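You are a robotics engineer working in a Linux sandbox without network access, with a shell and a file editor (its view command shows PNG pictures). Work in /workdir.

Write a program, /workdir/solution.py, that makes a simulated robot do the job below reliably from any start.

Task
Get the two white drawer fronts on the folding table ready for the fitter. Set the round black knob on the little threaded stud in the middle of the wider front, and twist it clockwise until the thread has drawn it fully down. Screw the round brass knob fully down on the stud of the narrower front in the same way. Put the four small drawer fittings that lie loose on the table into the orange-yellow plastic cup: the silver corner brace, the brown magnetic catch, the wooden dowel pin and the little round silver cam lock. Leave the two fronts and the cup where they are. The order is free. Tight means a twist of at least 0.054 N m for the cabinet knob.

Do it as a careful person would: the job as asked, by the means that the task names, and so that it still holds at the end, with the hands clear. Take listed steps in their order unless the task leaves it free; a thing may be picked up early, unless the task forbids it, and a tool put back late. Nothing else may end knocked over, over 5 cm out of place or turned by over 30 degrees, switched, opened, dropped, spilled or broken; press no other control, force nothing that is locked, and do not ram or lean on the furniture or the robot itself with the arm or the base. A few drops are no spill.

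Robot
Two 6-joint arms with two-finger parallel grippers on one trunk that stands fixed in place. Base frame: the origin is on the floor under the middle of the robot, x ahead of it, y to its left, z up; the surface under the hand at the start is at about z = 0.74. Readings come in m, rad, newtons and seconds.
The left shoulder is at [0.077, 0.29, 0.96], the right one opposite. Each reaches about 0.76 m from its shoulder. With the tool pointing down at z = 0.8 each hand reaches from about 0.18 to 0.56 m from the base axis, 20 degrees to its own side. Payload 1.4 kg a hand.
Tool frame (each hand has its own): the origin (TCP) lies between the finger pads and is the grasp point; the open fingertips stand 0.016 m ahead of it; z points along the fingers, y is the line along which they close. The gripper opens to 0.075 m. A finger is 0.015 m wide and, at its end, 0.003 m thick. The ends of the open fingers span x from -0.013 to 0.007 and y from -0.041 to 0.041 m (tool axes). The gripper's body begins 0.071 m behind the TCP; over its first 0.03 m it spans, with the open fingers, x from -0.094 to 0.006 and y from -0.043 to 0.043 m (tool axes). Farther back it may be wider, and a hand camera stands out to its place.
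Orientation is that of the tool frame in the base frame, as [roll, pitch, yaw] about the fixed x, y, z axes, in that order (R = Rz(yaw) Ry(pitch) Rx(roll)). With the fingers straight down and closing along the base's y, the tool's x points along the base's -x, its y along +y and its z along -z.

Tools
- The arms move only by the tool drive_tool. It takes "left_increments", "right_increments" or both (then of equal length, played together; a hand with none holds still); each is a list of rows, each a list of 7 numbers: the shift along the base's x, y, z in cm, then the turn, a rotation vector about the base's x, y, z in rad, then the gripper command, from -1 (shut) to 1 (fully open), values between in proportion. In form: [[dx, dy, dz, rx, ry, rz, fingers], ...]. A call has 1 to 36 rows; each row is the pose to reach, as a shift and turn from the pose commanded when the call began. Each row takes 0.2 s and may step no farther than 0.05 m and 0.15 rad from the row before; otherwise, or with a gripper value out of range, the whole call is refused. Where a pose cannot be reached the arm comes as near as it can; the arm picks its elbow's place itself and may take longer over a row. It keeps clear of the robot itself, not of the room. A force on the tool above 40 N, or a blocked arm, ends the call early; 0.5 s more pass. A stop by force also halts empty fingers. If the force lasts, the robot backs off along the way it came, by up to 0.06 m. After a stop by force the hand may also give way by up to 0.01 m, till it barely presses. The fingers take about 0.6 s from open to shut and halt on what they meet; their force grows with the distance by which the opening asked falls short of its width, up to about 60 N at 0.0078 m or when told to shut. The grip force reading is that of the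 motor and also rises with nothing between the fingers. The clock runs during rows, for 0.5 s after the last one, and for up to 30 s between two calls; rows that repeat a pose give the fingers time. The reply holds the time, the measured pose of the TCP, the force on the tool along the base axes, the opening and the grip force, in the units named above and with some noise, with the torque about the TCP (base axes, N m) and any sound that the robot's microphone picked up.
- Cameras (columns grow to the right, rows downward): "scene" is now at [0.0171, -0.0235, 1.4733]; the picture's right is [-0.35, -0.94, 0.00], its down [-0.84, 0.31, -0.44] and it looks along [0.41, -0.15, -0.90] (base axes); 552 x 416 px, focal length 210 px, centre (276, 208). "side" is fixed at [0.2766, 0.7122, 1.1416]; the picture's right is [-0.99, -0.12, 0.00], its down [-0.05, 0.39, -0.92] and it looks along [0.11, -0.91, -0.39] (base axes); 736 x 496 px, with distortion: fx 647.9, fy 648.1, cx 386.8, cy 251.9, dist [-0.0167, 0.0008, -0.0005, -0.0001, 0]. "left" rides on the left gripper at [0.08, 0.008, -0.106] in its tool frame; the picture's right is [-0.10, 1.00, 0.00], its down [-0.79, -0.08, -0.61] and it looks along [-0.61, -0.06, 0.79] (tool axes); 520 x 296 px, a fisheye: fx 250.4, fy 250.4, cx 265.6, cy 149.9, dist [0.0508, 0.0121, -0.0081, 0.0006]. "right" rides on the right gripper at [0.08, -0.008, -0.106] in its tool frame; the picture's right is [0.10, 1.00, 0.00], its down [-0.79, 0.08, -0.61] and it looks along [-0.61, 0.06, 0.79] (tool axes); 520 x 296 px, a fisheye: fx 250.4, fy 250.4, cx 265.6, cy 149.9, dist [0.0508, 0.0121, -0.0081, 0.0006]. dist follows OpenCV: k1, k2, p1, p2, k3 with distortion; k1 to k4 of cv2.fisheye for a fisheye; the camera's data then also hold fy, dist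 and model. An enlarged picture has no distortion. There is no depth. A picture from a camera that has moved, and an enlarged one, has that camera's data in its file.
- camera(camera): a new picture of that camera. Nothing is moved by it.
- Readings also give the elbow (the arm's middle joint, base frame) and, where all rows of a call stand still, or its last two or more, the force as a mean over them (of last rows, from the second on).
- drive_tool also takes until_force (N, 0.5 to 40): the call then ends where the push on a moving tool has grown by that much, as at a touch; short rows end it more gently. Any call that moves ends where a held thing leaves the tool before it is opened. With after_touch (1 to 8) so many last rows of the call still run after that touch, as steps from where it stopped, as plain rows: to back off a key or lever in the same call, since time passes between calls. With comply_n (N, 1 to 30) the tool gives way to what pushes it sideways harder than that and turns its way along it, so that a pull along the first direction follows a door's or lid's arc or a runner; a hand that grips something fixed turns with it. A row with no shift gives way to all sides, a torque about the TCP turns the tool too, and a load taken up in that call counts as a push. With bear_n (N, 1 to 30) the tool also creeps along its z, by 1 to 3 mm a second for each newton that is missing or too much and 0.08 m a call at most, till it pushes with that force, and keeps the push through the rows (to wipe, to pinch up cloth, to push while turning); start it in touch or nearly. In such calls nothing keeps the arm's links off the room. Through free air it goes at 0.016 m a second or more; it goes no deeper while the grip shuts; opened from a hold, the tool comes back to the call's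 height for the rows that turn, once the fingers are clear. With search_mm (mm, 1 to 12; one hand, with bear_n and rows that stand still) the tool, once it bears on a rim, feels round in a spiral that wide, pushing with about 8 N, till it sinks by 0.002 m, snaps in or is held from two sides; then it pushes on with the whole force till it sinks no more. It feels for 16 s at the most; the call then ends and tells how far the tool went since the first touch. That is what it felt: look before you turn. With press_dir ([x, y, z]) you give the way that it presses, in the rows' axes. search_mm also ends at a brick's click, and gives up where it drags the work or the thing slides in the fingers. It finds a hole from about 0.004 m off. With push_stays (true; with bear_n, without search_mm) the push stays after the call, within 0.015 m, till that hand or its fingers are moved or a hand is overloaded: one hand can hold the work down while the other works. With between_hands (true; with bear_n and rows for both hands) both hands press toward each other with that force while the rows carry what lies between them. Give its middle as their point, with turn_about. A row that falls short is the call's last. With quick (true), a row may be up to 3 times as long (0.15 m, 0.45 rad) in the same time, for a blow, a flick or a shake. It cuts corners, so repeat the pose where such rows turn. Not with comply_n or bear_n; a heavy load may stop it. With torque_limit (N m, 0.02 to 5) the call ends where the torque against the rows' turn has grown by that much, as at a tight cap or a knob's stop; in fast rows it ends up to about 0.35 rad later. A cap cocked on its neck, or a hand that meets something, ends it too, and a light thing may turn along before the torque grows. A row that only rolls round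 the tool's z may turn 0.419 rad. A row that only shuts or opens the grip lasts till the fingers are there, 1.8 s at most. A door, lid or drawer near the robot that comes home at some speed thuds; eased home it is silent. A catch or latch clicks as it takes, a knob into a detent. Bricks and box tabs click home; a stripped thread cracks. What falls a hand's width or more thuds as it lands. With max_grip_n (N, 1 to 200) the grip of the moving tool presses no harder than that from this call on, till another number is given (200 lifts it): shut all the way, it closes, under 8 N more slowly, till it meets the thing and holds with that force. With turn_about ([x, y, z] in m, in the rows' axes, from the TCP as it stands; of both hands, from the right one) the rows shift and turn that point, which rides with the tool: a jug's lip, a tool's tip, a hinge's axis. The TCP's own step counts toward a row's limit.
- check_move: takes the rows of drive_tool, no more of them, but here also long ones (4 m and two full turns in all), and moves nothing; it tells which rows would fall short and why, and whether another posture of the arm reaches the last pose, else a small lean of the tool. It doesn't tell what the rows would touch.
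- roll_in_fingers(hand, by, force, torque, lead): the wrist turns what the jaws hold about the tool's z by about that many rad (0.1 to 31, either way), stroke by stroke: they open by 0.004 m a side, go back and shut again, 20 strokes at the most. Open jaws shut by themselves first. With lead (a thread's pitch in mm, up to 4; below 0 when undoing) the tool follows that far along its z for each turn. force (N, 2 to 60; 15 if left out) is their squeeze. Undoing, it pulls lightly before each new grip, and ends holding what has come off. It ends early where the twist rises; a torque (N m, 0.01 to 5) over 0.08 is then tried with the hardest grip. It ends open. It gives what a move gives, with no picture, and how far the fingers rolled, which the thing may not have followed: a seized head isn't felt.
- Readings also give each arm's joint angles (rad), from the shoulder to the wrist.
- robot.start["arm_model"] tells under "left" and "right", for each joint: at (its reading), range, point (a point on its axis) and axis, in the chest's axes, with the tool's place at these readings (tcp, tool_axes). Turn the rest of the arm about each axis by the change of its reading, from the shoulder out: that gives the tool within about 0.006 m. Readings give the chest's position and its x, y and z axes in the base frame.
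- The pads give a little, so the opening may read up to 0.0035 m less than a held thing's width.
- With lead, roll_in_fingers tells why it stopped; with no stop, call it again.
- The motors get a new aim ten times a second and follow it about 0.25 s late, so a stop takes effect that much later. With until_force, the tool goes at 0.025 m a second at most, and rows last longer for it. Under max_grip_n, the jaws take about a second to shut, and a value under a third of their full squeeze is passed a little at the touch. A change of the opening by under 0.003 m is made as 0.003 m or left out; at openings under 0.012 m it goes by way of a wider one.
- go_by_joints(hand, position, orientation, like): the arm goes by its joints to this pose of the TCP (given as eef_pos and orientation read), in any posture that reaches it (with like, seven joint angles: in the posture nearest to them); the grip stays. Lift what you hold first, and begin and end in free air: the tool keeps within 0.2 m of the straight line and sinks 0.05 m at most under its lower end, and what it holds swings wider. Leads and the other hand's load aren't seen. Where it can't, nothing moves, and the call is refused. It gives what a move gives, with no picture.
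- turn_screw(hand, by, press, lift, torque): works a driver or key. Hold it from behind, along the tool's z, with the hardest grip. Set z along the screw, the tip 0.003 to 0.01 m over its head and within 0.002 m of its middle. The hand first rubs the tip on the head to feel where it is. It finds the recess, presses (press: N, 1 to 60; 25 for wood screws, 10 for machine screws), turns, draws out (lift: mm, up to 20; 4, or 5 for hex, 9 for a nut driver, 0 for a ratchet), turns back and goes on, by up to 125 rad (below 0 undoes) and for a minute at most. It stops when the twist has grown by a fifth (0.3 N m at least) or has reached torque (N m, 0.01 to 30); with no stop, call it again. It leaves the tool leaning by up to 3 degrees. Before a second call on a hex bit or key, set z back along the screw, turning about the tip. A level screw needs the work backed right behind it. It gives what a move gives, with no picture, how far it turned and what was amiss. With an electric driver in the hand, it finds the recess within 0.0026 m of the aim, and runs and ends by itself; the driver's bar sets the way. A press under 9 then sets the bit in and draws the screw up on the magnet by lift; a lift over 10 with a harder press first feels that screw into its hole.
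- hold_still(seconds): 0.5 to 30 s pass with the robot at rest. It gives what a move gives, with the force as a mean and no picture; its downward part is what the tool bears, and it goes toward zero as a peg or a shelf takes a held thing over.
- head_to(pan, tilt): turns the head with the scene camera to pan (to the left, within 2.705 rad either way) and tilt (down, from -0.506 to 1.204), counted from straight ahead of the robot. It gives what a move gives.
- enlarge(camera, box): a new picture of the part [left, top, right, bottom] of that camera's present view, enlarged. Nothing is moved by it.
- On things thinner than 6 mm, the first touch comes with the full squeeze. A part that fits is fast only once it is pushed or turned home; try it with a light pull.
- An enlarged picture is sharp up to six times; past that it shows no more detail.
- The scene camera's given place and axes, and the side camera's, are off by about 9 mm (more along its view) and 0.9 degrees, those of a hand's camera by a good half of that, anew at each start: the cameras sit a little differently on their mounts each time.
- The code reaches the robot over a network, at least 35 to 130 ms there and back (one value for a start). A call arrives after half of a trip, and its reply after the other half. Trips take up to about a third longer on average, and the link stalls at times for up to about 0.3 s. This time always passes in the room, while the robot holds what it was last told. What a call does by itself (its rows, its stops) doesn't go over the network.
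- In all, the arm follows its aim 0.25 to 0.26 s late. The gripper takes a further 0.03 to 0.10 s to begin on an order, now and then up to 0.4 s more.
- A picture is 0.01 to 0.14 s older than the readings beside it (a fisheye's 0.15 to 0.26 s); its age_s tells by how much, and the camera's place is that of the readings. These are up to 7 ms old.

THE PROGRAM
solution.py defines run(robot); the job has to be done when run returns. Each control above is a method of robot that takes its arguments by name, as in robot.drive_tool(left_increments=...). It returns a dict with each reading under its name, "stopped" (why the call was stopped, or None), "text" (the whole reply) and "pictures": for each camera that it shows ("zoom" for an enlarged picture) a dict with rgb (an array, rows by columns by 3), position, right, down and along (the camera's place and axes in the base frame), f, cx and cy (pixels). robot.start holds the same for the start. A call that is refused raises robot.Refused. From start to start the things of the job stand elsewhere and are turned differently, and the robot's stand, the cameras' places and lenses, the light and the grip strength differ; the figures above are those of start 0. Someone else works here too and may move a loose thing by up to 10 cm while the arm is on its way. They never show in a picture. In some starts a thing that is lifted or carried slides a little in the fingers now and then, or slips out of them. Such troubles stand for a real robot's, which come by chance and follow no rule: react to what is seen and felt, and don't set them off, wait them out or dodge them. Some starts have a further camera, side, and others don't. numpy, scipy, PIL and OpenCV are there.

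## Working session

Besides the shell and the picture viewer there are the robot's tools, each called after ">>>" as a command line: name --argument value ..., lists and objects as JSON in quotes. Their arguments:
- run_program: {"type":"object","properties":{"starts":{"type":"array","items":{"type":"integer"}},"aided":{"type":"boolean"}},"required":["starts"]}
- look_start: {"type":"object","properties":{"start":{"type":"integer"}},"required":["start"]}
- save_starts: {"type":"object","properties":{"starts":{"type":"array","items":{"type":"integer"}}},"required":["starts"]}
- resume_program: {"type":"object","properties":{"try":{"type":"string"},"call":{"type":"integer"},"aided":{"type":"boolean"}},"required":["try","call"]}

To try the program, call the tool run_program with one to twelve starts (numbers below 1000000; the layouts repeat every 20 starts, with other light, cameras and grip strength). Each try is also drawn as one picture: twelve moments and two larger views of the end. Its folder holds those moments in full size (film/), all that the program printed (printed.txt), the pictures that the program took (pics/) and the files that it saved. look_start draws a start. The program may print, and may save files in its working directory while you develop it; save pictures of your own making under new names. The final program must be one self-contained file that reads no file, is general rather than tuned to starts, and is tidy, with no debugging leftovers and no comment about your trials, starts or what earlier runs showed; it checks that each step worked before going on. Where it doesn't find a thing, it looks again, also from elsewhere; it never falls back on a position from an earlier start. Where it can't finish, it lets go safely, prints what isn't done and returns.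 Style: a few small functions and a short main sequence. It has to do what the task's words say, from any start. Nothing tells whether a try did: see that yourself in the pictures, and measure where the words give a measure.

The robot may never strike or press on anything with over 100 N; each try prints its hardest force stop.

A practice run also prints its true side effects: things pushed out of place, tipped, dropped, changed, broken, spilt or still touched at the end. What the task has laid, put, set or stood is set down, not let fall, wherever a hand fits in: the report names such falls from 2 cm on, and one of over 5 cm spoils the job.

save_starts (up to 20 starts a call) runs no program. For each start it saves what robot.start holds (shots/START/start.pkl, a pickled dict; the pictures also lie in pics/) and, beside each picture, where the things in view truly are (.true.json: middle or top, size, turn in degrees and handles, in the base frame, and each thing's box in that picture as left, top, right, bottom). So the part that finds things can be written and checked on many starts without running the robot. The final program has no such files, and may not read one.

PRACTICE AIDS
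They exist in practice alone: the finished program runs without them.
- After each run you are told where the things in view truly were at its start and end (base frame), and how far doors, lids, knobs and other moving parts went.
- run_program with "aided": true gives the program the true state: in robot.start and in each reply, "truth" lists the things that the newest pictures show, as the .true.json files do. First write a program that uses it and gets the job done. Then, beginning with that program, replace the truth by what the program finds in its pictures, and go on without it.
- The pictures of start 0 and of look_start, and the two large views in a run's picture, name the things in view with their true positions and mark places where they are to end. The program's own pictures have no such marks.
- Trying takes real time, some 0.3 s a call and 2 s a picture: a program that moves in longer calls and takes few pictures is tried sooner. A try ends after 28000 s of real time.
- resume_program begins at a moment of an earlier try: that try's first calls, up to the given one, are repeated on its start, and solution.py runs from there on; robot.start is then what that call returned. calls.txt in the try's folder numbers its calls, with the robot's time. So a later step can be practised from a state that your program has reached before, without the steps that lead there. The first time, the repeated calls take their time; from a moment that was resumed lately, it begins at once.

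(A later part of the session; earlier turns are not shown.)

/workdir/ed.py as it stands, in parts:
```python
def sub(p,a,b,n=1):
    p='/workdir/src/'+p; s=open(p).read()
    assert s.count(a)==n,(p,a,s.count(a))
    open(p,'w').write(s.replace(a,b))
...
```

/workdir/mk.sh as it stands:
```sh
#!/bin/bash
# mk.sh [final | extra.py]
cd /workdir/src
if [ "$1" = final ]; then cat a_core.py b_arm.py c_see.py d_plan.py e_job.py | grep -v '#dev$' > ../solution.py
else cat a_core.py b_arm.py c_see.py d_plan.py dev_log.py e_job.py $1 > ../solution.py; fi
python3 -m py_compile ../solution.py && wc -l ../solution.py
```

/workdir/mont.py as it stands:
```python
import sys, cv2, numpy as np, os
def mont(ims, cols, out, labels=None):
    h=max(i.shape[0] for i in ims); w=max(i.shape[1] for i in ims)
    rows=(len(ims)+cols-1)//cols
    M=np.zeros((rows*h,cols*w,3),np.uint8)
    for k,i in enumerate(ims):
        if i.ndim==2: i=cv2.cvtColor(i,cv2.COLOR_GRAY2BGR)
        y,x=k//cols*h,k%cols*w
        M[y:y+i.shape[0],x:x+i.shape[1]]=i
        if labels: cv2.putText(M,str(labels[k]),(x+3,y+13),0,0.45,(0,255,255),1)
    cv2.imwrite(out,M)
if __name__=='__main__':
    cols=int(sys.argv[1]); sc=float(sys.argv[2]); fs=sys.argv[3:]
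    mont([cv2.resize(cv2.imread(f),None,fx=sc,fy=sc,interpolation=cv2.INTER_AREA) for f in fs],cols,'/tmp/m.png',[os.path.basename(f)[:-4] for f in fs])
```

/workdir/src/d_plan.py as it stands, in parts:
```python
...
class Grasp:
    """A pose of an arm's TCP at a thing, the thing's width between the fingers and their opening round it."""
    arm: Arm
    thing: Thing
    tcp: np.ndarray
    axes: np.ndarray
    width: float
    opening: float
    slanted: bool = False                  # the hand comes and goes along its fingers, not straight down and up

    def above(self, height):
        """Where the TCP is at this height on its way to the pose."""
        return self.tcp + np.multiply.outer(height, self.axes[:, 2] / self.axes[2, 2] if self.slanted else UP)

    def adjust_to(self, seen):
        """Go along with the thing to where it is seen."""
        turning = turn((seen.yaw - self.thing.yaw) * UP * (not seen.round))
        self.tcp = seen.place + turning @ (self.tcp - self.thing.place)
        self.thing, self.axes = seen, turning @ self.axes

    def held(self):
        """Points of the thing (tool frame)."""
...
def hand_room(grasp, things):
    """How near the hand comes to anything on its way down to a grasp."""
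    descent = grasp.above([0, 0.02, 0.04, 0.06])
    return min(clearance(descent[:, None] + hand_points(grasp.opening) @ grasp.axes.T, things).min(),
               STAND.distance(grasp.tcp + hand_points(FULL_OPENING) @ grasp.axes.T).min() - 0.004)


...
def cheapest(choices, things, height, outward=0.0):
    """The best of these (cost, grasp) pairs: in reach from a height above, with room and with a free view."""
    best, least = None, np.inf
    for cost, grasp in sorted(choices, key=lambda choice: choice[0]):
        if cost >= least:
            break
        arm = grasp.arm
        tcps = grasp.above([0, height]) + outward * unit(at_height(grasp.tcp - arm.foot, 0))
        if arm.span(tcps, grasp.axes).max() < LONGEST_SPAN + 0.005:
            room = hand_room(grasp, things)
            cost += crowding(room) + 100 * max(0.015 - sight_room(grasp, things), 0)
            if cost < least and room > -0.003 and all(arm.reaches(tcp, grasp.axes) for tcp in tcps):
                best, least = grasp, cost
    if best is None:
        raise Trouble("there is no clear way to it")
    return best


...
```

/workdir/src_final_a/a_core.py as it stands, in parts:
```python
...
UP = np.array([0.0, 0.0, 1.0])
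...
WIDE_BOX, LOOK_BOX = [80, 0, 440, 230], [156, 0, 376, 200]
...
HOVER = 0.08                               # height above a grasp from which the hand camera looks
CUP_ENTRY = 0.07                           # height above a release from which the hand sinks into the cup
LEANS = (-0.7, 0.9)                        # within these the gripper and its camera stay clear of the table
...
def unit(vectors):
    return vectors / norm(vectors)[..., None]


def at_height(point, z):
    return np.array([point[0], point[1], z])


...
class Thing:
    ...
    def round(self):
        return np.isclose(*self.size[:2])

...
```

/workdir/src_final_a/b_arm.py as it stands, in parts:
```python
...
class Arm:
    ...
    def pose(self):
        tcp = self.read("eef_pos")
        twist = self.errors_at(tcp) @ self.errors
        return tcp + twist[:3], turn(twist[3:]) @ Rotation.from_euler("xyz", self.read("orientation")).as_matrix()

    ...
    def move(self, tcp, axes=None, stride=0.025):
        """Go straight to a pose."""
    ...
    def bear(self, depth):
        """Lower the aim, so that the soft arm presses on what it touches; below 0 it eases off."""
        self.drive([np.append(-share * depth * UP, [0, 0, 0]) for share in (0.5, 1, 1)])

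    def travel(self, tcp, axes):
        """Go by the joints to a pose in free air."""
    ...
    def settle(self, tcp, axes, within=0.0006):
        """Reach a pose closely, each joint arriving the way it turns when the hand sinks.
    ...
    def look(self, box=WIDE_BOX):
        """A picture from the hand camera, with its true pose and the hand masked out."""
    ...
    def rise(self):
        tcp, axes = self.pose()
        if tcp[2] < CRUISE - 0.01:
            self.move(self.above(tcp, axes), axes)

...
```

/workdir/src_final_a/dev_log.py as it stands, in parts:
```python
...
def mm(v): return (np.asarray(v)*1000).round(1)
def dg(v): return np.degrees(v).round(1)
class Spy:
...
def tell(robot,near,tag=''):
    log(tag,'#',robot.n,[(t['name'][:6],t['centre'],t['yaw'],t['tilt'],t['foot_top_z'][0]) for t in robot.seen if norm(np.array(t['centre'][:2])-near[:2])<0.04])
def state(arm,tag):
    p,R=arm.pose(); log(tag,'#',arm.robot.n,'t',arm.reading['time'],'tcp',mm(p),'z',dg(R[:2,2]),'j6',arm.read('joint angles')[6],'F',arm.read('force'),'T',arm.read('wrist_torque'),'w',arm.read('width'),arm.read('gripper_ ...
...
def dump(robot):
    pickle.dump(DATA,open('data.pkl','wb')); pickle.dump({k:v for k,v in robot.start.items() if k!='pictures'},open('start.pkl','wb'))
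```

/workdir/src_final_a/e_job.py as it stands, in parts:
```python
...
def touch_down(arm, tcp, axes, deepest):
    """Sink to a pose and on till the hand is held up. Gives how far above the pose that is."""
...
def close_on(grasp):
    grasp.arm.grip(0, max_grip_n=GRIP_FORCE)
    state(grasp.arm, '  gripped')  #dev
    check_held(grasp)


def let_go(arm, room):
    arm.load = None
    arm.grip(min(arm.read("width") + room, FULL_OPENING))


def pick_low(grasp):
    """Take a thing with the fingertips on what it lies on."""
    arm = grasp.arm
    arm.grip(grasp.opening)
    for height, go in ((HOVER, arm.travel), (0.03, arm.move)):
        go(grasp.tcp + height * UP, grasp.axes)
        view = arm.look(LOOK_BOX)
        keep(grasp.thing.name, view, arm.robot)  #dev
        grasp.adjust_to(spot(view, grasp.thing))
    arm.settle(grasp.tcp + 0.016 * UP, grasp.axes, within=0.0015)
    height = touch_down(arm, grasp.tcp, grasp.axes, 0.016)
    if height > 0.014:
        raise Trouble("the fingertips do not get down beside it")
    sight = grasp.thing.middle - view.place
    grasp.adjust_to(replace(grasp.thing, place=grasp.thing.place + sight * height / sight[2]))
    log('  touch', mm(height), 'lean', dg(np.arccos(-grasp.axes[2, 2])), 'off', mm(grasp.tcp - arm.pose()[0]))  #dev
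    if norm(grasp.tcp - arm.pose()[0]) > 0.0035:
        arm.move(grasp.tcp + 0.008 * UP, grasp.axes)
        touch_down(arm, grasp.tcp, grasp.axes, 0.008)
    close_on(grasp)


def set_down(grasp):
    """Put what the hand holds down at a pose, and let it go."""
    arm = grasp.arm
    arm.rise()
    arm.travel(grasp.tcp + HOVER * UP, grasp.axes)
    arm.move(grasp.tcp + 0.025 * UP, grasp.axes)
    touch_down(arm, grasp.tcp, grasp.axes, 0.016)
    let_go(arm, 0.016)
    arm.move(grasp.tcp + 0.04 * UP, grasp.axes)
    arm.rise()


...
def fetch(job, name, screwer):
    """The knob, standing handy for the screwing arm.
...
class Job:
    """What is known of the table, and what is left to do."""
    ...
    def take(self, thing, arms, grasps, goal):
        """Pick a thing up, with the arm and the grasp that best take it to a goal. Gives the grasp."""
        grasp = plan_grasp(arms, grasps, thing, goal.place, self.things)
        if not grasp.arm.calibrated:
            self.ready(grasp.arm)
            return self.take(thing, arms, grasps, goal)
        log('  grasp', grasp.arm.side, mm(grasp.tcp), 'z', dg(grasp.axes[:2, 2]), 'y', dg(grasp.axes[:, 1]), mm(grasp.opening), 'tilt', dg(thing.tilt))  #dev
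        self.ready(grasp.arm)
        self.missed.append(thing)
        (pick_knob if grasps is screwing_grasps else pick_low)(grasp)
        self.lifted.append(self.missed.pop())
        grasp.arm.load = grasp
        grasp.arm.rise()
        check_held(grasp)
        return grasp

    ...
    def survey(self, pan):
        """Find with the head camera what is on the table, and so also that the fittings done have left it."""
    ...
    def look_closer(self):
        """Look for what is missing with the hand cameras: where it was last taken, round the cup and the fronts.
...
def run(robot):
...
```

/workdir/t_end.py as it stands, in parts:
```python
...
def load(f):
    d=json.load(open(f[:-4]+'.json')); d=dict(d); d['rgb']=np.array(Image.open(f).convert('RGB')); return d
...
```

```bash
cd /workdir && grep -l "landing" runs/*/dev.txt | while read f; do echo "== $f"; grep -E "^== (black|brass)|grasp .*tilt [1-9]|landing|landed|TROUBLE" $f | cut -c1-190; done 2>/dev/null | head -230
```

```text
== runs/016_start81/dev.txt
TROUBLE cam lock dropped for practice 0.030 85
TROUBLE brace dropped for practice 0.070 237
== black knob 306 783 524.3
TROUBLE black knob dropped for practice 0.076 333
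== brass knob 412 1273 791.2
TROUBLE brass knob dropped for practice 0.079 435
== brass knob 514 1754 1060.4
  grasp left [302.7 127.4 757.9] z [-27.5   0. ] y [ 0.  57.3  0. ] 58.0 tilt 180.0
TROUBLE brass knob stopped in row 8 (left hand): the held thing left the tool; the commanded pose is now the measured one 528
== brass knob 606 2195 1311.7
  grasp left [316.3 313.4 756.9] z [17.7 21. ] y [-43.9  36.8   0. ] 58.0 tilt 68.0
TROUBLE brass knob the brass knob is not where it was 614
== brass knob 693 2629 1547.0
TROUBLE brass knob the stud is not where it was 731
== brass knob 817 3134 1857.0
  grasp left [323.  318.9 757.9] z [-27.5   0. ] y [ 0.  57.3  0. ] 58.0 tilt 180.0
  landing [425.1 124.9 758.9] 102.0 z [ -9.8 -42.4]
  landed # 844 [('cabine', [0.424, 0.123, 0.776], -28.0, 102, 0.751)]
  grasp left [423.5 117.8 774.9] z [0. 0.] y [-55.8  12.9   0. ] 58.0 tilt 102.0
  landing [426.1 126.5 759. ] 68.0 z [ 7.1 31.3]
  landed # 871 [('cabine', [0.425, 0.125, 0.772], -153.0, 68, 0.746)]
  grasp left [427.7 133.9 776.6] z [ -3.7 -16.5] y [-55.9  12.6   0. ] 58.0 tilt 68.0
  landing [425.1 125.2 759. ] 0.0 z [ 40.1 -19.2]
  landed # 897 [('cabine', [0.425, 0.12, 0.773], 124.0, 0, 0.759)]
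== runs/016_start84/dev.txt
TROUBLE cam lock dropped for practice 0.057 109
TROUBLE catch the catch is not where it was 203
TROUBLE brace dropped for practice 0.037 287
== black knob 353 933 635.4
TROUBLE black knob dropped for practice 0.031 371
== black knob 381 1017 672.8
  grasp right [ 348.1 -170.6  756.6] z [32.4  0. ] y [ 0.  57.3  0. ] 58.0 tilt 180.0
  landing [ 423.9 -358.9  758.9] 102.0 z [-2.2 36.8]
  landed # 430 [('cabine', [0.426, -0.379, 0.772], -106.0, 68, 0.749)]
  grasp right [ 423.5 -353.   773.6] z [  2.7 -44.8] y [57.2  3.4  0. ] 58.0 tilt 102.0
  landing [ 418.4 -354.3  760.4] 0.0 z [-2.6 36.8]
  landed # 458 [('cabine', [0.423, -0.367, 0.772], -122.0, 68, 0.749)]
TROUBLE black knob the black knob does not look as it should 465
== brass knob 475 1281 847.1
TROUBLE brass knob the front is not where it was 488
== brass knob 497 1383 909.9
TROUBLE brass knob dropped for practice 0.038 535
== black knob 545 1571 1012.5
  grasp right [ 421.2 -362.7  776.6] z [-0.4 16.9] y [57.3  1.5  0. ] 58.0 tilt 68.0
  landing [ 431.8 -177.6  758.6] 0.0 z [42.2 13.9]
  landed # 589 [('cabine', [0.439, -0.186, 0.773], 3.0, 0, 0.759)]
== brass knob 692 1928 1306.0
TROUBLE brass knob the front is not where it was 706
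== brass knob 715 1996 1338.3
TROUBLE brass knob the brass knob is not where it was 784
== brass knob 801 2268 1509.2
TROUBLE brass knob the brass knob is not where it was 859
== brass knob 876 2453 1658.3
TROUBLE brass knob the brass knob is not where it was 928
== runs/016_start87/dev.txt
TROUBLE cam lock dropped for practice 0.048 110
TROUBLE brace dropped for practice 0.055 253
TROUBLE brace it is not in the fingers 294
== black knob 304 848 539.3
TROUBLE black knob dropped for practice 0.067 341
== black knob 351 1008 636.8
TROUBLE black knob the black knob does not look as it should 437
== brass knob 454 1337 835.4
TROUBLE brass knob dropped for practice 0.061 498
== brass knob 508 1562 949.8
  grasp right [306.2 -60.7 756.7] z [ 5.5 -1.5] y [-14.8 -55.3   0. ] 58.0 tilt 68.0
  landing [424.9 107.  760.1] 0.0 z [29.9 33.4]
  landed # 554 [('cabine', [0.421, 0.109, 0.773], 164.0, 0, 0.759)]
TROUBLE brace the brace is not where it was 687
TROUBLE survey the front's edges are not where they were 693
TROUBLE brace the fingertips do not get down beside it 734
== black knob 766 2330 1472.0
  grasp right [258.4 -97.9 757.9] z [-27.5   0. ] y [ 0.  57.3  0. ] 58.0 tilt 180.0
  landing [ 439.5 -371.4  759. ] 102.0 z [  1.5 -43.4]
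  landed # 814 [('cabine', [0.459, -0.365, 0.776], -180.0, 102, 0.752)]
  grasp right [ 439.8 -378.7  775. ] z [0. 0.] y [-57.3  -2.    0. ] 58.0 tilt 102.0
  landing [ 439.7 -369.8  759.2] 68.0 z [-1.3 32. ]
  landed # 841 [('cabine', [0.447, -0.36, 0.772], -8.0, 68, 0.746)]
  grasp right [ 439.4 -362.2  776.8] z [  0.7 -16.9] y [-57.3  -2.2   0. ] 58.0 tilt 68.0
  landing [ 439.6 -369.1  759.2] 0.0 z [43.7 -7.9]
  landed # 867 [('cabine', [0.446, -0.359, 0.773], -122.0, 0, 0.759)]
TROUBLE brace the brace is not where it was 977
  grasp right [ 535.1 -287.   756. ] z [0. 0.] y [-38.   42.9   0. ] 50.0 tilt 90.0
TROUBLE brace it is not in the fingers 1018
== runs/016_start91/dev.txt
TROUBLE cam lock the cam lock is not where it was 75
TROUBLE cam lock the cam lock is not where it was 111
TROUBLE brace dropped for practice 0.079 205
== black knob 268 713 480.8
TROUBLE black knob dropped for practice 0.052 289
== black knob 299 805 524.9
  grasp right [ 388.2 -127.5  757.9] z [ 19.4 -19.4] y [-40.5 -40.5   0. ] 58.0 tilt 180.0
  landing [ 484.4 -223.8  758.8] 102.0 z [ 16.9 -40.1]
  landed # 345 [('cabine', [0.472, -0.216, 0.776], -111.0, 102, 0.754)]
  grasp right [ 487.2 -230.6  774.8] z [0. 0.] y [-52.8 -22.2   0. ] 58.0 tilt 102.0
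  landing [ 484.1 -221.8  758.9] 68.0 z [-12.6  29.5]
  landed # 373 [('cabine', [0.482, -0.214, 0.772], -44.0, 68, 0.749)]
  grasp right [ 481.1 -214.8  776.6] z [  6.6 -15.6] y [-52.7 -22.5   0. ] 58.0 tilt 68.0
  landing [ 484.2 -223.4  758.9] 0.0 z [43.7  7.9]
  landed # 398 [('cabine', [0.48, -0.216, 0.773], -161.0, 0, 0.759)]
== brass knob 647 1539 1127.1
TROUBLE brass knob dropped for practice 0.034 683
== brass knob 693 1655 1193.6
  grasp left [358.3 181.3 757.9] z [-27.5   0. ] y [ 0.  57.3  0. ] 58.0 tilt 180.0
  landing [483.5 292.2 759.4] 102.0 z [  8.7 -42.6]
  landed # 739 [('cabine', [0.475, 0.3, 0.776], 3.0, 102, 0.751)]
  grasp left [484.9 285.  775.4] z [0. 0.] y [-56.1 -11.5   0. ] 58.0 tilt 102.0
  landing [483.7 289.2 759.6] 68.0 z [-6.2 31.4]
  landed # 765 [('cabine', [0.484, 0.295, 0.772], -157.0, 68, 0.745)]
  grasp left [482.2 296.6 777.2] z [  3.3 -16.6] y [-56.2 -11.1   0. ] 58.0 tilt 68.0
TROUBLE brass knob stopped in row 6 (left hand): the held thing left the tool; the commanded pose is now the measured one 778
TROUBLE cam lock the cam lock is not where it was 814
  grasp left [705.  214.  759.9] z [40.6  7.4] y [-20.6  52.2 -11.4] 41.0 tilt 90.0
TROUBLE cam lock the cam lock is not where it was 847
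== brass knob 857 2120 1532.3
  grasp left [479.7 379.  757.6] z [-4.4 16.4] y [55.3 14.8  0. ] 58.0 tilt 68.0
  landing [483.5 289.  759.3] 0.0 z [44.4 -1.2]
  landed # 902 [('cabine', [0.481, 0.294, 0.773], -29.0, 0, 0.759)]
TROUBLE cam lock dropped for practice 0.054 1031
  grasp left [442.7  22.  775. ] z [0. 0.] y [57.3 -2.   0. ] 38.0 tilt 90.0
TROUBLE cam lock it is not in the fingers 1102
== runs/016_start93/dev.txt
TROUBLE cam lock dropped for practice 0.038 85
  grasp left [575.2 127.5 756.5] z [  6.8 -32.1] y [56.  11.9  0. ] 38.0 tilt 90.0
TROUBLE cam lock the cam lock is not where it was 118
TROUBLE brace dropped for practice 0.067 207
== black knob 276 835 522.0
TROUBLE black knob dropped for practice 0.037 298
== black knob 308 966 566.9
  grasp right [ 350.  -240.7  757.6] z [  5.4 -16.1] y [-54.3 -18.2   0. ] 58.0 tilt 68.0
TROUBLE black knob the fingertips do not get down beside it 340
== brass knob 350 1122 660.6
TROUBLE brass knob dropped for practice 0.038 387
== brass knob 397 1328 760.7
TROUBLE brass knob it is not in the fingers 435
TROUBLE cam lock the cam lock is not where it was 468
  grasp left [398.5 211.1 775. ] z [0. 0.] y [57.1  5.   0. ] 38.0 tilt 90.0
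TROUBLE cam lock it is not in the fingers 537
== black knob 547 1876 1092.5
  grasp right [ 349.8 -240.5  757.6] z [  4.8 -16.2] y [-54.9 -16.3   0. ] 46.0 tilt 68.0
  landing [ 434.4 -141.6  758.5] 0.0 z [40.9 17.3]
  landed # 592 [('cabine', [0.437, -0.144, 0.773], -80.0, 0, 0.759)]
== brass knob 692 2236 1383.7
  grasp right [356.7  -1.  756.1] z [36.9  0. ] y [ 0.  57.3  0. ] 58.0 tilt 180.0
  landing [429.8  22.3 760.1] 102.0 z [-16.5  31.1]
  landed # 723 [('cabine', [0.429, 0.019, 0.776], 89.0, 102, 0.756)]
  grasp left [427.   27.5 774.7] z [ 21.  -39.7] y [50.6 26.8  0. ] 58.0 tilt 102.0
TROUBLE brass knob the brass knob is not where it was 750
== brass knob 760 2405 1487.7
  grasp left [425.9  28.2 773.6] z [ 17.9 -41.2] y [52.5 22.8  0. ] 58.0 tilt 102.0
TROUBLE brass knob the brass knob is not where it was 786
  grasp right [429.2  40.9 775.8] z [9.3 3.4] y [-19.6  53.8   0. ] 38.0 tilt 90.0
TROUBLE cam lock it is not in the fingers 854
  grasp right [146.   14.4 756. ] z [0. 0.] y [-27.3  50.4   0. ] 38.0 tilt 90.0
TROUBLE cam lock the cam lock is not where it was 918
== brass knob 950 2953 1918.7
  grasp right [405.3  18.2 776.6] z [-4.4 16.4] y [55.3 14.8  0. ] 58.0 tilt 68.0
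TROUBLE brass knob the brass knob is not where it was 974
== brass knob 1028 3144 2072.0
  grasp right [409.2  22.2 776.6] z [ 11.3 -12.6] y [-42.6 -38.3   0. ] 58.0 tilt 68.0
TROUBLE brass knob the brass knob is not where it was 1032
== runs/016_start95/dev.txt
TROUBLE cam lock dropped for practice 0.079 85
TROUBLE brace dropped for practice 0.031 234
== black knob 301 815 541.5
TROUBLE black knob dropped for practice 0.051 325
== black knob 335 942 591.8
  grasp right [342.  -71.5 756.7] z [-5.7 -0.1] y [-1.5 57.3  0. ] 58.0 tilt 68.0
  landing [422.1 -93.9 759.1] 0.0 z [39.  22.2]
  landed # 379 [('cabine', [0.421, -0.094, 0.773], -31.0, 0, 0.759)]
== brass knob 487 1319 897.1
TROUBLE brass knob dropped for practice 0.062 526
== brass knob 627 1843 1227.6
  grasp right [624.3  33.1 755.5] z [33.7 23.6] y [-32.9  46.9   0. ] 58.0 tilt 68.0
TROUBLE brass knob the brass knob is not where it was 631
== runs/017_start106/dev.txt
== black knob 197 579 325.1
== brass knob 314 885 524.4
TROUBLE brass knob stopped in row 23 (left hand): the held thing left the tool; the commanded pose is now the measured one 330
== brass knob 340 968 565.1
  grasp left [487.3 123.1 756.6] z [32.4  0. ] y [ 0.  57.3  0. ] 58.0 tilt 180.0
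  landing [384.4  41.5 759.1] 102.0 z [16.1 33.2]
  landed # 389 [('cabine', [0.369, 0.025, 0.772], -24.0, 68, 0.751)]
  grasp left [382.7  36.9 776.6] z [ -7.6 -15.2] y [-51.3  25.6   0. ] 58.0 tilt 68.0
  landing [384.6  42.3 759. ] 0.0 z [ 34.8 -27.6]
  landed # 417 [('cabine', [0.38, 0.037, 0.773], -127.0, 0, 0.759)]
TROUBLE brass knob it is not in the fingers 444
== brass knob 454 1272 763.5
  grasp left [438.6 145.1 776.3] z [-11.4   0. ] y [ 0.  57.3  0. ] 58.0 tilt 68.0
  landing [382.8  40.6 759.1] 0.0 z [ 35.  -28.1]
  landed # 501 [('cabine', [0.374, 0.035, 0.773], -38.0, 0, 0.759)]
== runs/018_start121/dev.txt
TROUBLE catch dropped for practice 0.053 142
== black knob 252 701 440.3
TROUBLE black knob dropped for practice 0.054 268
== black knob 278 816 473.9
  grasp right [333.9   3.3 757.9] z [ 19.4 -19.4] y [-40.5 -40.5   0. ] 58.0 tilt 180.0
  landing [ 429.  -222.2  759. ] 102.0 z [ 18.1 -39.5]
  landed # 345 [('cabine', [0.43, -0.212, 0.776], 42.0, 102, 0.752)]
  grasp right [ 434.7 -224.9  775. ] z [0. 0.] y [-52.9 -21.9   0. ] 58.0 tilt 102.0
  landing [ 428.5 -219.9  759.2] 68.0 z [-13.5  29.1]
  landed # 375 [('cabine', [0.431, -0.213, 0.772], 168.0, 68, 0.746)]
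  grasp right [ 428.7 -210.   776.6] z [  7.7 -15.1] y [-51.1 -26.    0. ] 58.0 tilt 68.0
  landing [ 429.9 -221.4  758.8] 0.0 z [43.4  9.2]
  landed # 405 [('cabine', [0.431, -0.215, 0.773], 39.0, 0, 0.759)]
== brass knob 521 1470 945.5
== runs/018_start124/dev.txt
TROUBLE catch dropped for practice 0.037 129
== black knob 241 660 402.2
== brass knob 345 929 597.2
TROUBLE brass knob dropped for practice 0.029 390
== brass knob 400 1110 676.4
  grasp left [359.6   3.7 757.9] z [19.4 19.4] y [ 40.5 -40.5   0. ] 58.0 tilt 180.0
  landing [439.2 136.1 758.6] 102.0 z [ -8.1 -42.7]
  landed # 449 [('cabine', [0.424, 0.15, 0.776], -19.0, 102, 0.751)]
  grasp left [432.  131.6 775. ] z [0. 0.] y [-56.8   7.5   0. ] 58.0 tilt 102.0
  landing [438.8 134.5 758.9] 68.0 z [ 6.1 31.5]
  landed # 477 [('cabine', [0.428, 0.146, 0.772], -160.0, 68, 0.747)]
  grasp left [442.1 142.8 776.6] z [ -6.1 -15.8] y [-53.5  20.5   0. ] 58.0 tilt 68.0
  landing [438.3 134.6 758.7] 0.0 z [ 40.7 -17.8]
  landed # 507 [('cabine', [0.428, 0.145, 0.773], 134.0, 0, 0.759)]
== runs/018_start127/dev.txt
TROUBLE brace dropped for practice 0.051 188
== black knob 255 798 455.5
== brass knob 648 1584 903.6
TROUBLE brass knob dropped for practice 0.028 685
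== brass knob 695 1717 971.1
  grasp right [317.  -29.9 756.9] z [27.5  0. ] y [ 0.  57.3  0. ] 58.0 tilt 180.0
TROUBLE brass knob the fingertips do not get down beside it 736
```

```bash
cd /workdir && for f in dev_drop2 dev_skew dev_near dev_knob2; do echo "== $f"; cat src/$f.py; done; ls runs | sed 's/_start.*//' | uniq -c | tr '\n' ' '; grep -h "landing .* 68.0 z" -A1 runs/*/dev.txt | grep -c landing; for f in runs/*/dev.txt; do awk -v f=$f '/landing .* 68.0 z/{w=1} /landed/{if(w)print f,$0; w=0}' $f; done
```

```text
== dev_drop2


_take=Job.take; _todrop=None
def take(self,thing,*a):
    global _todrop
    g=_take(self,thing,*a); name=thing.name; arm=g.arm; rng=np.random.default_rng(int(abs(arm.pose()[0][0])*1e6))
    if _todrop is None: _todrop={rng.choice(['cam lock','brace','brace','catch']),rng.choice(['black knob','brass knob'])}
    if name in _todrop:
        _todrop.discard(name)
        h=rng.uniform(0.025,0.06); arm.move(g.tcp+h*UP,turn(rng.normal(0,0.1,3))@g.axes); arm.load=None; arm.grip(0.07); self.robot.hold_still(seconds=2)
        raise Trouble(f'dropped for practice {h:.3f}')
    return g
Job.take=take
== dev_skew


_fg=fetching_grasps; WANT=[0]
def fetching_grasps(arm,knob):
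    for c,g in _fg(arm,knob):
        sk=0 if knob.round else np.arcsin(abs(g.axes[:,1]@turn(knob.yaw*UP)[:,1]))
        yield c-6*sk+(0 if knob.round else 10*abs(sk-WANT[0])),g
_close=close_on
def close_on(g):
    try: _close(g)
    finally: g.arm.look(); tell(g.arm.robot,g.tcp,'  closed w %.4f'%g.arm.read('width'))
def run(robot):
    robot=Spy(robot); job=Job(robot); job.to_do=list(FRONT_OF); rng=np.random.default_rng(int(abs(robot.start['left_eef_pos'][0])*1e5))
    job.survey(0)
    for name,want in (('black knob',.3),('brass knob',.6),('black knob',.6),('brass knob',.3)):
        try:
            log('==',name,want)
            front=job.things[FRONT_OF[name]]; arm=min(job.arms,key=lambda a:norm(front.place-a.foot)); WANT[0]=0
            g=job.take(fetch(job,name,arm),[arm],screwing_grasps,front)
            p=at_height(front.place+[-.13,0,0],TABLE) if front.place[0]>.45 else front.to_world([-.06*np.sign(front.place[1])*np.sign(np.sin(front.yaw)),0,.019])
            ax=arm.facing(p,rng.uniform(-1.4,1.4),.7); tcp=p-underside(g.held()@ax.T)
            set_down(replace(g,tcp=tcp,axes=ax)); robot.hold_still(seconds=3)
            job.failures[name]=1; job.survey(0); job.look_closer(); WANT[0]=want; log('-- fallen')
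            job.things[name]=fetch(job,name,arm); log('OK'); print('ok',name,want)
        except (Trouble,robot.Refused,KeyError) as e:
            print(name,want,repr(e)); log('TROUBLE',e)
            for a in job.arms: withdraw(a)
            job.survey(0); job.look_closer()
        dump(robot)
    for a in job.arms: withdraw(a)
== dev_near


FITTINGS=()
_init=Job.__init__
def _new(s,r):
    _init(s,r)
    forced=int(r.start['pictures']['scene']['rgb'].sum())%2
    print('forced',forced)
    if forced: s.failures.update(list(FRONT_OF))
Job.__init__=_new
== dev_knob2

STICK=np.array([0.0015,0.008,0,0.008,0.006,0.004,0.004])
def sweep(arm,tcp,swings,**opt):
    q=arm.read('joint angles'); rows=[]
    for s in swings:
        q1=arm.angles_for(tcp,arm.facing(tcp,s)); arm.lead=np.clip(arm.lead+3*(q1-q),-STICK,STICK) if 0 else np.where(abs(q1-q)>0.001,np.sign(q1-q)*STICK,arm.lead); q=q1
        p,R,_=arm.kinematics(q+arm.lead); rows.append(np.append(p-arm.aim[0],turn_vector(R@arm.aim[1].T)))
    arm.aim=p,R
    return arm.drive(rows,**opt)
def run(robot):
    robot=Spy(robot); arm=Arm(robot,'right'); arm.mount=np.array([0.004616278990724981, 0.0017160990860269614, -0.005308505019504997]); arm.errors=np.array([-0.014846565118431757, -0.004943464543139684, 0.0, 0.014923507222506118, 0.047509730349778734, -0.004953012865317771, 0.0027951368814344763, 0.011301987771408246, 0.0038133208157148444, 0.0024517709484521257, -0.0019194932275848724, -0.0012428049265425548, -0.0008551621508216728, -0.0015512101038183117, 0.002340625928463774, -0.00016230832303878252])
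    m=np.array([0.41,-0.16,FACE]); t0=time.time()
    arm.drive([np.array([0,0,0.008,0,0,0])]*2); state(arm,'relax')
    arm.grip(0.05); tcp=m+0.036*UP; arm.settle(tcp,arm.facing(m)); arm.lead=-np.sign(np.linalg.pinv(arm.kinematics(arm.read('joint angles'))[2])[:,2])*STICK
    arm.aim=arm.kinematics(arm.read('joint angles')+arm.lead)[:2]
    now=0
    for i in range(24):
        sweep(arm,tcp,np.linspace(now,1.8,30)[1:]); state(arm,'back')
        arm.grip(0,max_grip_n=15)
        sweep(arm,tcp,np.linspace(1.8,-1.8,30)[1:]); now=-1.8; state(arm,'turn')
        arm.grip(0.05); arm.look(NEAR_BOX); tell(robot,m)
        k=[t for t in robot.seen if 'knob' in t['name'] and t['centre'][2]>0.765][0]
        tcp=at_height(k['centre'],k['foot_top_z'][0]+0.029)
        if abs(robot.truth['deep drawer front']['yaw']-90)>20: break
    log(time.time()-t0)
      1 002       3 003       1 004       1 005       6 006       4 007       4 008       4 009      12 010      12 011      12 012       8 013       2 014       1 015       8 016      12 017       8 018      12 019       6 020      12 021       1 022       1 023       4 024      12 025      12 026      12 027      12 028 11
runs/016_start81/dev.txt   landed # 871 [('cabine', [0.425, 0.125, 0.772], -153.0, 68, 0.746)]
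runs/016_start87/dev.txt   landed # 841 [('cabine', [0.447, -0.36, 0.772], -8.0, 68, 0.746)]
runs/016_start91/dev.txt   landed # 373 [('cabine', [0.482, -0.214, 0.772], -44.0, 68, 0.749)]
runs/016_start91/dev.txt   landed # 765 [('cabine', [0.484, 0.295, 0.772], -157.0, 68, 0.745)]
runs/018_start121/dev.txt   landed # 375 [('cabine', [0.431, -0.213, 0.772], 168.0, 68, 0.746)]
runs/018_start124/dev.txt   landed # 477 [('cabine', [0.428, 0.146, 0.772], -160.0, 68, 0.747)]
runs/018_start131/dev.txt   landed # 366 [('cabine', [0.485, -0.214, 0.772], -121.0, 68, 0.746)]
runs/018_start133/dev.txt   landed # 569 [('cabine', [0.446, -0.313, 0.772], 32.0, 68, 0.745)]
runs/018_start139/dev.txt   landed # 531 [('cabine', [0.322, -0.021, 0.772], -151.0, 68, 0.749)]
runs/024_start178/dev.txt   landed # 394 [('cabine', [0.443, -0.264, 0.772], -162.0, 68, 0.749)]
runs/026_start279/dev.txt   landed # 468 [('cabine', [0.325, -0.025, 0.772], 158.0, 68, 0.746)]
```

```bash
cd /workdir && python3 - <<'EOF'
import glob,json,os,cv2
from mont import mont
ims=[];lab=[]
def add(run,lo,hi):
    fs=sorted(glob.glob(f'runs/{run}/pics/*_zoom.json'), key=lambda f:int(f.split('/')[-1].split('_')[0]))
    for f in fs:
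        k=int(f.split('/')[-1].split('_')[0]); j=json.load(open(f))
        if lo<=k<=hi and round(j['f'])==271:
            im=cv2.imread(f[:-5]+'.png'); ims.append(cv2.resize(im[150:330,150:370],None,fx=1.4,fy=1.4)); lab.append(f'{run[-3:]} {k}')
add('028_start430',380,475); add('028_start430',645,790)
mont(ims,4,'/tmp/m.png',lab)
EOF
grep -n -B28 -A3 "landed # 394" runs/024_start178/dev.txt | cut -c1-200
```

```text
204-== black knob 0.6
205-   surprise 1.8
206-   learn [  1.8 -21.6   2.8] [-1.4  2.3  0.9] rest [ 0.  -0.1  0. ] [-0.  0.  0.]
207-   surprise 3.7
208-   learn [ 4.9 -1.1  1. ] [ 0.2  0.4 -0.1] rest [ 2.  -0.   0.7] [-0.1  0.3 -0.1]
209-   surprise 4.0
210-   learn [0.9 3.1 1.3] [-0.2  0.7  0.3] rest [-0.2  1.5  0.1] [-0.1  0.2  0.2]
211-   surprise 1.2
212-   learn [-0.7 -1.  -0.3] [-0.  -0.2 -0.1] rest [-0.4 -0.8 -0.1] [-0.  -0.2 -0.1]
213-   surprise 2.8
214-   learn [-2.3 -1.3 -1.6] [0.1 0.  0.3] rest [-1.5 -0.9 -0.8] [0.  0.  0.2]
215-   surprise 7.9
216-   learn [-3.2 -2.7 -4.5] [-0.9 -0.1  0.1] rest [-2.5 -2.5 -2.8] [-0.5 -0.2  0. ]
217-  look black knob [(0.3, 439, -71, 759, 0, 0), (0.52, 448, -64, 759, 150, 68), (0.33, 445, -65, 759, 278, 102), (0.19, 437, -60, 759, 0, 180)]
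218-    # 366 [('cabine', [0.444, -0.048, 0.772], -25.0, 68, 0.749)]
219-  grasp right [451.2 -58.6 775.9] z [5.7 9.9] y [-49.6  28.6   0. ] 58.0 tilt 68.0
220-   spot black knob 0.68 [-3.6  3.1] 151.5
221-   spot black knob 0.71 [0.3 0.8] 151.5
222-    settled 1 [-0.7  1.2 -0.5] [ 5.8 -6.3  2.9]
223-  down 1.0 2.9 # 376 t 733.0 tcp [446.6 -56.4 778.8] z [5.1 9.8] j6 -0.424 F [-0.7 -0.5  3.7] T [-0.05  0.01 -0.04] w 0.0588 0.0
224-  touch 2.9 lean 11.5 off [ 0.3 -0.5 -0.2]
225-  gripped # 378 t 736.8 tcp [449.1 -55.3 778.6] z [ 5.6 10. ] j6 -0.426 F [-2.2 -0.5  2.6] T [-0.03 -0.02  0.01] w 0.0305 22.4
226-  closed w 0.0305 # 380 [('cabine', [0.443, -0.048, 0.772], -25.0, 68, 0.749)]
227-   surprise 0.5
228-   learn [0.7 3.  0.9] [-0.4  0.3  0.2] rest [0.7 3.  0.8] [-0.3  0.3  0.2]
229-  landing [ 445.3 -285.9  759.1] 68.0 z [  2.9 -11. ]
230-  down 1.0 0.5 # 387 t 753.4 tcp [ 444.3 -292.2  776.5] z [  3.  -11.2] j6 1.365 F [-0.7  0.2  2.5] T [-0.01  0.06 -0.01] w 0.0305 21.5
231-  down 4.0 -0.1 # 388 t 755.0 tcp [ 444.1 -293.2  775.9] z [  3.  -11.1] j6 1.365 F [-4.5 -1.   4.9] T [-0.07  0.01 -0.01] w 0.0305 22.2
232:  landed # 394 [('cabine', [0.443, -0.264, 0.772], -162.0, 68, 0.749)]
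233-  look black knob [(0.47, 434, -283, 759, 0, 0), (0.69, 443, -282, 759, 18, 68), (0.44, 438, -280, 759, 41, 102), (0.32, 427, -277, 759, 0, 180)]
234-    # 397 [('cabine', [0.443, -0.264, 0.772], -162.0, 68, 0.749)]
235-  grasp right [ 445.4 -288.9  776.6] z [-5.2 16.1] y [54.5 17.7  0. ] 58.0 tilt 68.0
```

View /tmp/m.png

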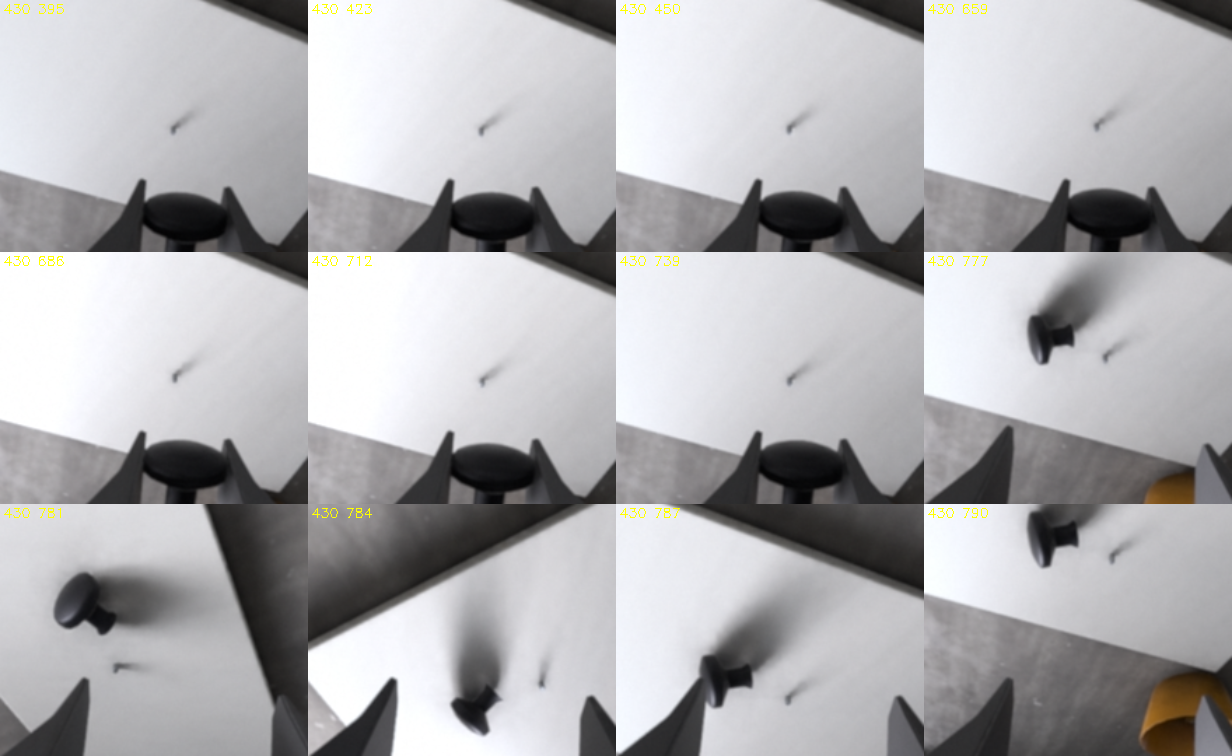

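```bash
cd /workdir && python3 - <<'EOF'
from ed import *
sub('d_plan.py','''    slanted: bool = False                  # the hand comes and goes along its fingers, not straight down and up

    def above(self, height):
        """Where the TCP is at this height on its way to the pose."""
        return self.tcp + np.multiply.outer(height, self.axes[:, 2] / self.axes[2, 2] if self.slanted else UP)
''','''    slanted: bool = False                  # the hand comes along its fingers, as from under the cup's rim

    def above(self, height):
        """Where the TCP is at this height on its way to the pose; the last bit is always straight down."""
        slope = at_height(self.axes[:, 2] / self.axes[2, 2], 0) * self.slanted
        return self.tcp + height * UP + max(height - STRAIGHT_DOWN, 0) * slope
''')
sub('d_plan.py','''    descent = grasp.above([0, 0.02, 0.04, 0.06])
''','''    descent = np.array([grasp.above(height) for height in (0, 0.02, 0.04, 0.06)])
''')
sub('d_plan.py','''        tcps = grasp.above([0, height]) + outward * unit(at_height(grasp.tcp - arm.foot, 0))
''','''        tcps = np.array([grasp.tcp, grasp.above(height)]) + outward * unit(at_height(grasp.tcp - arm.foot, 0))
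''')
sub('a_core.py','''CUP_ENTRY = 0.07 ''','''STRAIGHT_DOWN = 0.016                      # height above a grasp from which the hand feels its way down
CUP_ENTRY = 0.07 ''')
sub('e_job.py','''        go(grasp.tcp + height * UP, grasp.axes)
        view = arm.look(LOOK_BOX)''','''        go(grasp.above(height), grasp.axes)
        view = arm.look(LOOK_BOX)''')
sub('e_job.py','''    arm.settle(grasp.tcp + 0.016 * UP, grasp.axes, within=0.0015)
''','''    arm.settle(grasp.above(STRAIGHT_DOWN), grasp.axes, within=0.0015)
''')
sub('e_job.py','''        touch_down(arm, grasp.tcp, grasp.axes, 0.008)
    close_on(grasp)

''','''        touch_down(arm, grasp.tcp, grasp.axes, 0.008)
    arm.bear(abs(grasp.axes[2, 1]) * (grasp.opening - grasp.width) / 2)    # a hand that leans aside sinks as it shuts
    close_on(grasp)


def lift(grasp):
    """Go up from a pose the way the hand came."""
    for height in (STRAIGHT_DOWN, HOVER) if grasp.slanted else ():
        grasp.arm.move(grasp.above(height), grasp.axes)
    grasp.arm.rise()

''')
sub('e_job.py','''    arm.travel(grasp.tcp + HOVER * UP, grasp.axes)
    arm.move(grasp.tcp + 0.025 * UP, grasp.axes)
    touch_down(arm, grasp.tcp, grasp.axes, 0.016)
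    let_go(arm, 0.016)
    arm.move(grasp.tcp + 0.04 * UP, grasp.axes)
    arm.rise()
''','''    arm.travel(grasp.above(HOVER), grasp.axes)
    arm.move(grasp.above(0.025), grasp.axes)
    touch_down(arm, grasp.tcp, grasp.axes, 0.016)
    arm.look(); tell(arm.robot, grasp.tcp, '  touched'); state(arm, '  touched')  #dev
    let_go(arm, 0.016)
    arm.look(); tell(arm.robot, grasp.tcp, '  opened')  #dev
    arm.move(grasp.above(0.04), grasp.axes)
    arm.rise()
''')
sub('e_job.py','''        grasp.arm.load = grasp
        grasp.arm.rise()
''','''        grasp.arm.load = grasp
        lift(grasp)
''')
sub('e_job.py',"""mm(grasp.opening), 'tilt', dg(thing.tilt))  #dev""","""mm(grasp.opening), 'tilt', dg(thing.tilt), 'slanted' * grasp.slanted)  #dev""")
EOF
cat > src/dev_430.py <<'EOF'


def run(robot):
    first=pickle.load(open('/workdir/shots/430/start.pkl','rb')) if 'arm_model' not in robot.start else {}
    print(list(robot.start))
    for k,v in first.items():
        if k not in robot.start or k=='pictures': robot.start[k]=v
    robot=Spy(robot); job=Job(robot); job.to_do=['black knob']; job.failures['black knob']=1
    job.survey(0); job.look_closer()
    try: print(fetch(job,'black knob',job.arms[1]))
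    except Trouble as e: print(e)
    dump(robot)
EOF
./mk.sh dev_430.py; sed -n 440,445p runs/028_start430/calls.txt
```

```text
1528 ../solution.py
440 815.2 s drive_tool
441 816.8 s drive_tool
442 820.5 s drive_tool
443 821.8 s head_to
444 821.8 s enlarge
445 827.6 s enlarge
```

>>> save_starts --starts '[430]'

```text
shots/430: start.pkl, pics/000_scene.true.json, pics/000_right.true.json, pics/000_left.true.json, pics/000_side.true.json
```

>>> resume_program --try "028_start430" --call 442 --aided true

```text
start 430: the program crashed; ended at 822 s after 1 calls; force stops 0; side effects: front knob1 tipped; picture: runs/030_start430/film.png
truly, at the start (base frame, m): deep drawer front middle [0.41, -0.21, 0.749], turned 90.0 degrees; small drawer front middle [0.4, 0.09, 0.749], turned 90.0 degrees; corner brace middle [0.54, -0.25, 0.746], turned 0.0 degrees; parts cup middle [0.56, -0.06, 0.77], turned 0.0 degrees; magnetic catch middle [0.54, -0.18, 0.746], turned 0.0 degrees; dowel pin middle [0.53, 0.06, 0.745], turned 0.0 degrees; cam lock middle [0.53, 0.13, 0.746], turned 0.0 degrees; cabinet knob middle [0.27, 0.03, 0.754], turned 0.0 degrees; cabinet knob middle [0.27, -0.15, 0.754], turned 0.0 degrees
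truly, at the end (base frame, m): deep drawer front middle [0.409, -0.21, 0.749], turned 90.0 degrees; small drawer front middle [0.4, 0.09, 0.749], turned 90.0 degrees; corner brace middle [0.569, -0.048, 0.763], turned 25.0 degrees; parts cup middle [0.56, -0.06, 0.77], turned 0.0 degrees; magnetic catch middle [0.561, -0.049, 0.75], turned 24.0 degrees; dowel pin middle [0.558, -0.078, 0.749], turned -23.0 degrees; cam lock middle [0.586, -0.073, 0.752], turned -40.0 degrees; cabinet knob middle [0.446, -0.315, 0.776], turned 21.0 degrees; sash brush middle [0.491, -0.75, 0.748], turned 0.0 degrees; claw hammer middle [0.62, -0.466, 0.754], turned 12.0 degrees
['stopped', 'text', 'time', 'left_eef_pos', 'left_orientation', 'left_force', 'left_wrist_torque', 'left_width', 'left_gripper_force', 'left_joint angles', 'left_elbow', 'right_eef_pos', 'right_orientation', 'right_force', 'right_wrist_torque', 'right_width', 'right_gripper_force', 'right_joint angles', 'right_elbow', "right joints allow a turn about the tool's z of", 'chest position', 'chest axes', 'head pan, tilt', 'truth', 'pictures', 'arm_model']
Traceback (most recent call last):
  File "solution.py", line 1525, in run
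    job.survey(0); job.look_closer()
    ~~~~~~~~~~^^^
  File "solution.py", line 1466, in survey
    self.fronts, tiles, middle = head_views(self.robot, pan)
                                 ~~~~~~~~~~^^^^^^^^^^^^^^^^^
  File "solution.py", line 760, in head_views
    whole = View(robot.start["pictures"]["scene"])
                 ~~~~~~~~~~~~~~~~~~~~~~~^^^^^^^^^
KeyError: 'scene'
```

```bash
cd /workdir && cat > src/dev_430.py <<'EOF'


def run(robot):
    robot.start['pictures']=robot.camera(camera='scene')['pictures']
    robot=Spy(robot); job=Job(robot); job.to_do=['black knob']; job.failures['black knob']=1
    job.survey(0); job.look_closer()
    try: print(fetch(job,'black knob',job.arms[1]))
    except Trouble as e: print(e)
    dump(robot)
EOF
./mk.sh dev_430.py
```

```text
1525 ../solution.py
```

>>> resume_program --try "028_start430" --call 442 --aided true

```text
start 430: the program ran to its end; ended at 1055 s after 114 calls; force stops 0; side effects: front knob1 tipped; picture: runs/031_start430/film.png
truly, at the start (base frame, m): deep drawer front middle [0.41, -0.21, 0.749], turned 90.0 degrees; small drawer front middle [0.4, 0.09, 0.749], turned 90.0 degrees; corner brace middle [0.54, -0.25, 0.746], turned 0.0 degrees; parts cup middle [0.56, -0.06, 0.77], turned 0.0 degrees; magnetic catch middle [0.54, -0.18, 0.746], turned 0.0 degrees; dowel pin middle [0.53, 0.06, 0.745], turned 0.0 degrees; cam lock middle [0.53, 0.13, 0.746], turned 0.0 degrees; cabinet knob middle [0.27, 0.03, 0.754], turned 0.0 degrees; cabinet knob middle [0.27, -0.15, 0.754], turned 0.0 degrees
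truly, at the end (base frame, m): deep drawer front middle [0.409, -0.21, 0.749], turned 90.0 degrees; small drawer front middle [0.4, 0.09, 0.749], turned 90.0 degrees; corner brace middle [0.569, -0.048, 0.763], turned 25.0 degrees; parts cup middle [0.56, -0.06, 0.77], turned 0.0 degrees; magnetic catch middle [0.561, -0.049, 0.75], turned 24.0 degrees; cabinet knob middle [0.429, -0.245, 0.772], turned 26.0 degrees; claw hammer middle [0.62, -0.466, 0.754], turned 12.0 degrees; cabinet knob middle [0.27, 0.03, 0.754], turned 0.0 degrees; tape measure middle [0.74, -0.6, 0.761], turned 20.0 degrees
truly, parts that move: heat pump remote power button slides from 0 (shut) to 3 (open) mm: -0 at the start, -0 to -0 on the way, -0 at the end; heat pump remote warmer button slides from 0 (shut) to 3 (open) mm: -0 at the start, -0 to -0 on the way, -0 at the end
stopped in row 6 (right hand): the held thing left the tool; the commanded pose is now the measured one
```

```bash
cd /workdir && grep -vE "surprise|learn|spot|found" $(ls -d runs/*_start430 | tail -1)/dev.txt | cut -c1-210 | head -120
```

```text
fronts [(0.85, 408.0, -202.4, 740.0, 91.0), (0.85, 409.3, -201.3, 740.0, 91.0), (0.53, 370.1, 93.3, 740.0, 91.2), (0.53, 369.2, 93.9, 740.0, 92.2), (0.91, 394.2, 95.1, 740.0, 90.6), (0.9, 395.0, 95.0, 740.0, 90
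mount left [-0.5 -4.9  2.5]
mount right [ 0.5 -5.6 -5.5]
  look black knob [(0.28, 467, -310, 759, 0, 0), (0.34, 457, -296, 759, 11, 68), (0.65, 459, -310, 759, 192, 102), (0.2, 446, -306, 759, 0, 180)]
    # 65 [('cabine', [0.446, -0.315, 0.776], 21.0, 101, 0.751)]
  grasp right [ 457.7 -302.7  775. ] z [0. 0.] y [55.9 12.4  0. ] 58.0 tilt 102.0 
    settled 1 [ 0.2 -0.2 -0. ] [-0.8 -2.3 -3.3]
  down 1.0 0.7 # 75 t 991.5 tcp [ 455.4 -304.6  775.7] z [-0.4  0.2] j6 1.246 F [-4.1  0.9  2.1] T [-0.05 -0.1  -0.09] w 0.0579 0.0
  touch 0.7 lean 0.0 off [1.7 0.3 0. ]
  gripped # 78 t 996.6 tcp [ 457.  -304.1  775.5] z [-0.1  0.3] j6 1.248 F [0.6 0.3 3.5] T [-0.09  0.08  0.04] w 0.0305 21.2
  landing [ 458.9 -310.7  758.8] 68.0 z [-6.2 31.4]
  down 1.0 2.9 # 85 t 1013.3 tcp [ 460.2 -305.5  777.6] z [-5.9 31.6] j6 0.97 F [-4.1  1.6  2.1] T [-0.11  0.01  0.01] w 0.0303 20.5
  touched # 88 [('cabine', [0.45, -0.315, 0.773], -16.0, 68, 0.747)]
  touched # 88 t 1015.5 tcp [ 460.2 -305.3  777.6] z [-5.9 31.6] j6 0.97 F [-4.2  1.7  2.8] T [-0.14  0.    0.  ] w 0.0303 21.2
  opened # 91 [('cabine', [0.449, -0.315, 0.772], -17.0, 68, 0.745)]
  landed # 95 [('cabine', [0.449, -0.315, 0.772], -17.0, 68, 0.745)]
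  look black knob [(0.36, 454, -311, 759, 0, 0), (0.67, 464, -310, 759, 186, 68), (0.48, 460, -311, 759, 162, 102), (0.33, 451, -302, 759, 0, 180)]
    # 98 [('cabine', [0.449, -0.315, 0.772], -17.0, 68, 0.745)]
  grasp right [ 463.  -302.1  776.6] z [  1.8 -16.8] y [-57.  -6.   0.] 58.0 tilt 68.0 
    settled 2 [ 0.5  1.3 -0.9] [-1.6 -0.5  6.1]
  down 1.0 1.5 # 109 t 1047.7 tcp [ 462.7 -302.2  778.1] z [  1.5 -16.8] j6 -1.442 F [0.7 0.8 3. ] T [ 0.04 -0.04  0.03] w 0.0583 0.0
  touch 1.5 lean 17.2 off [-0.3  0.3 -0.1]
  gripped # 112 t 1052.6 tcp [ 461.6 -302.8  778. ] z [  1.6 -17. ] j6 -1.436 F [0.7 0.4 1.6] T [0.02 0.06 0.01] w 0.0307 21.5
   # 113 drive_tool STOP stopped in row 6 (right hand): the held thing left the tool; the commanded pose is now the measured one
```

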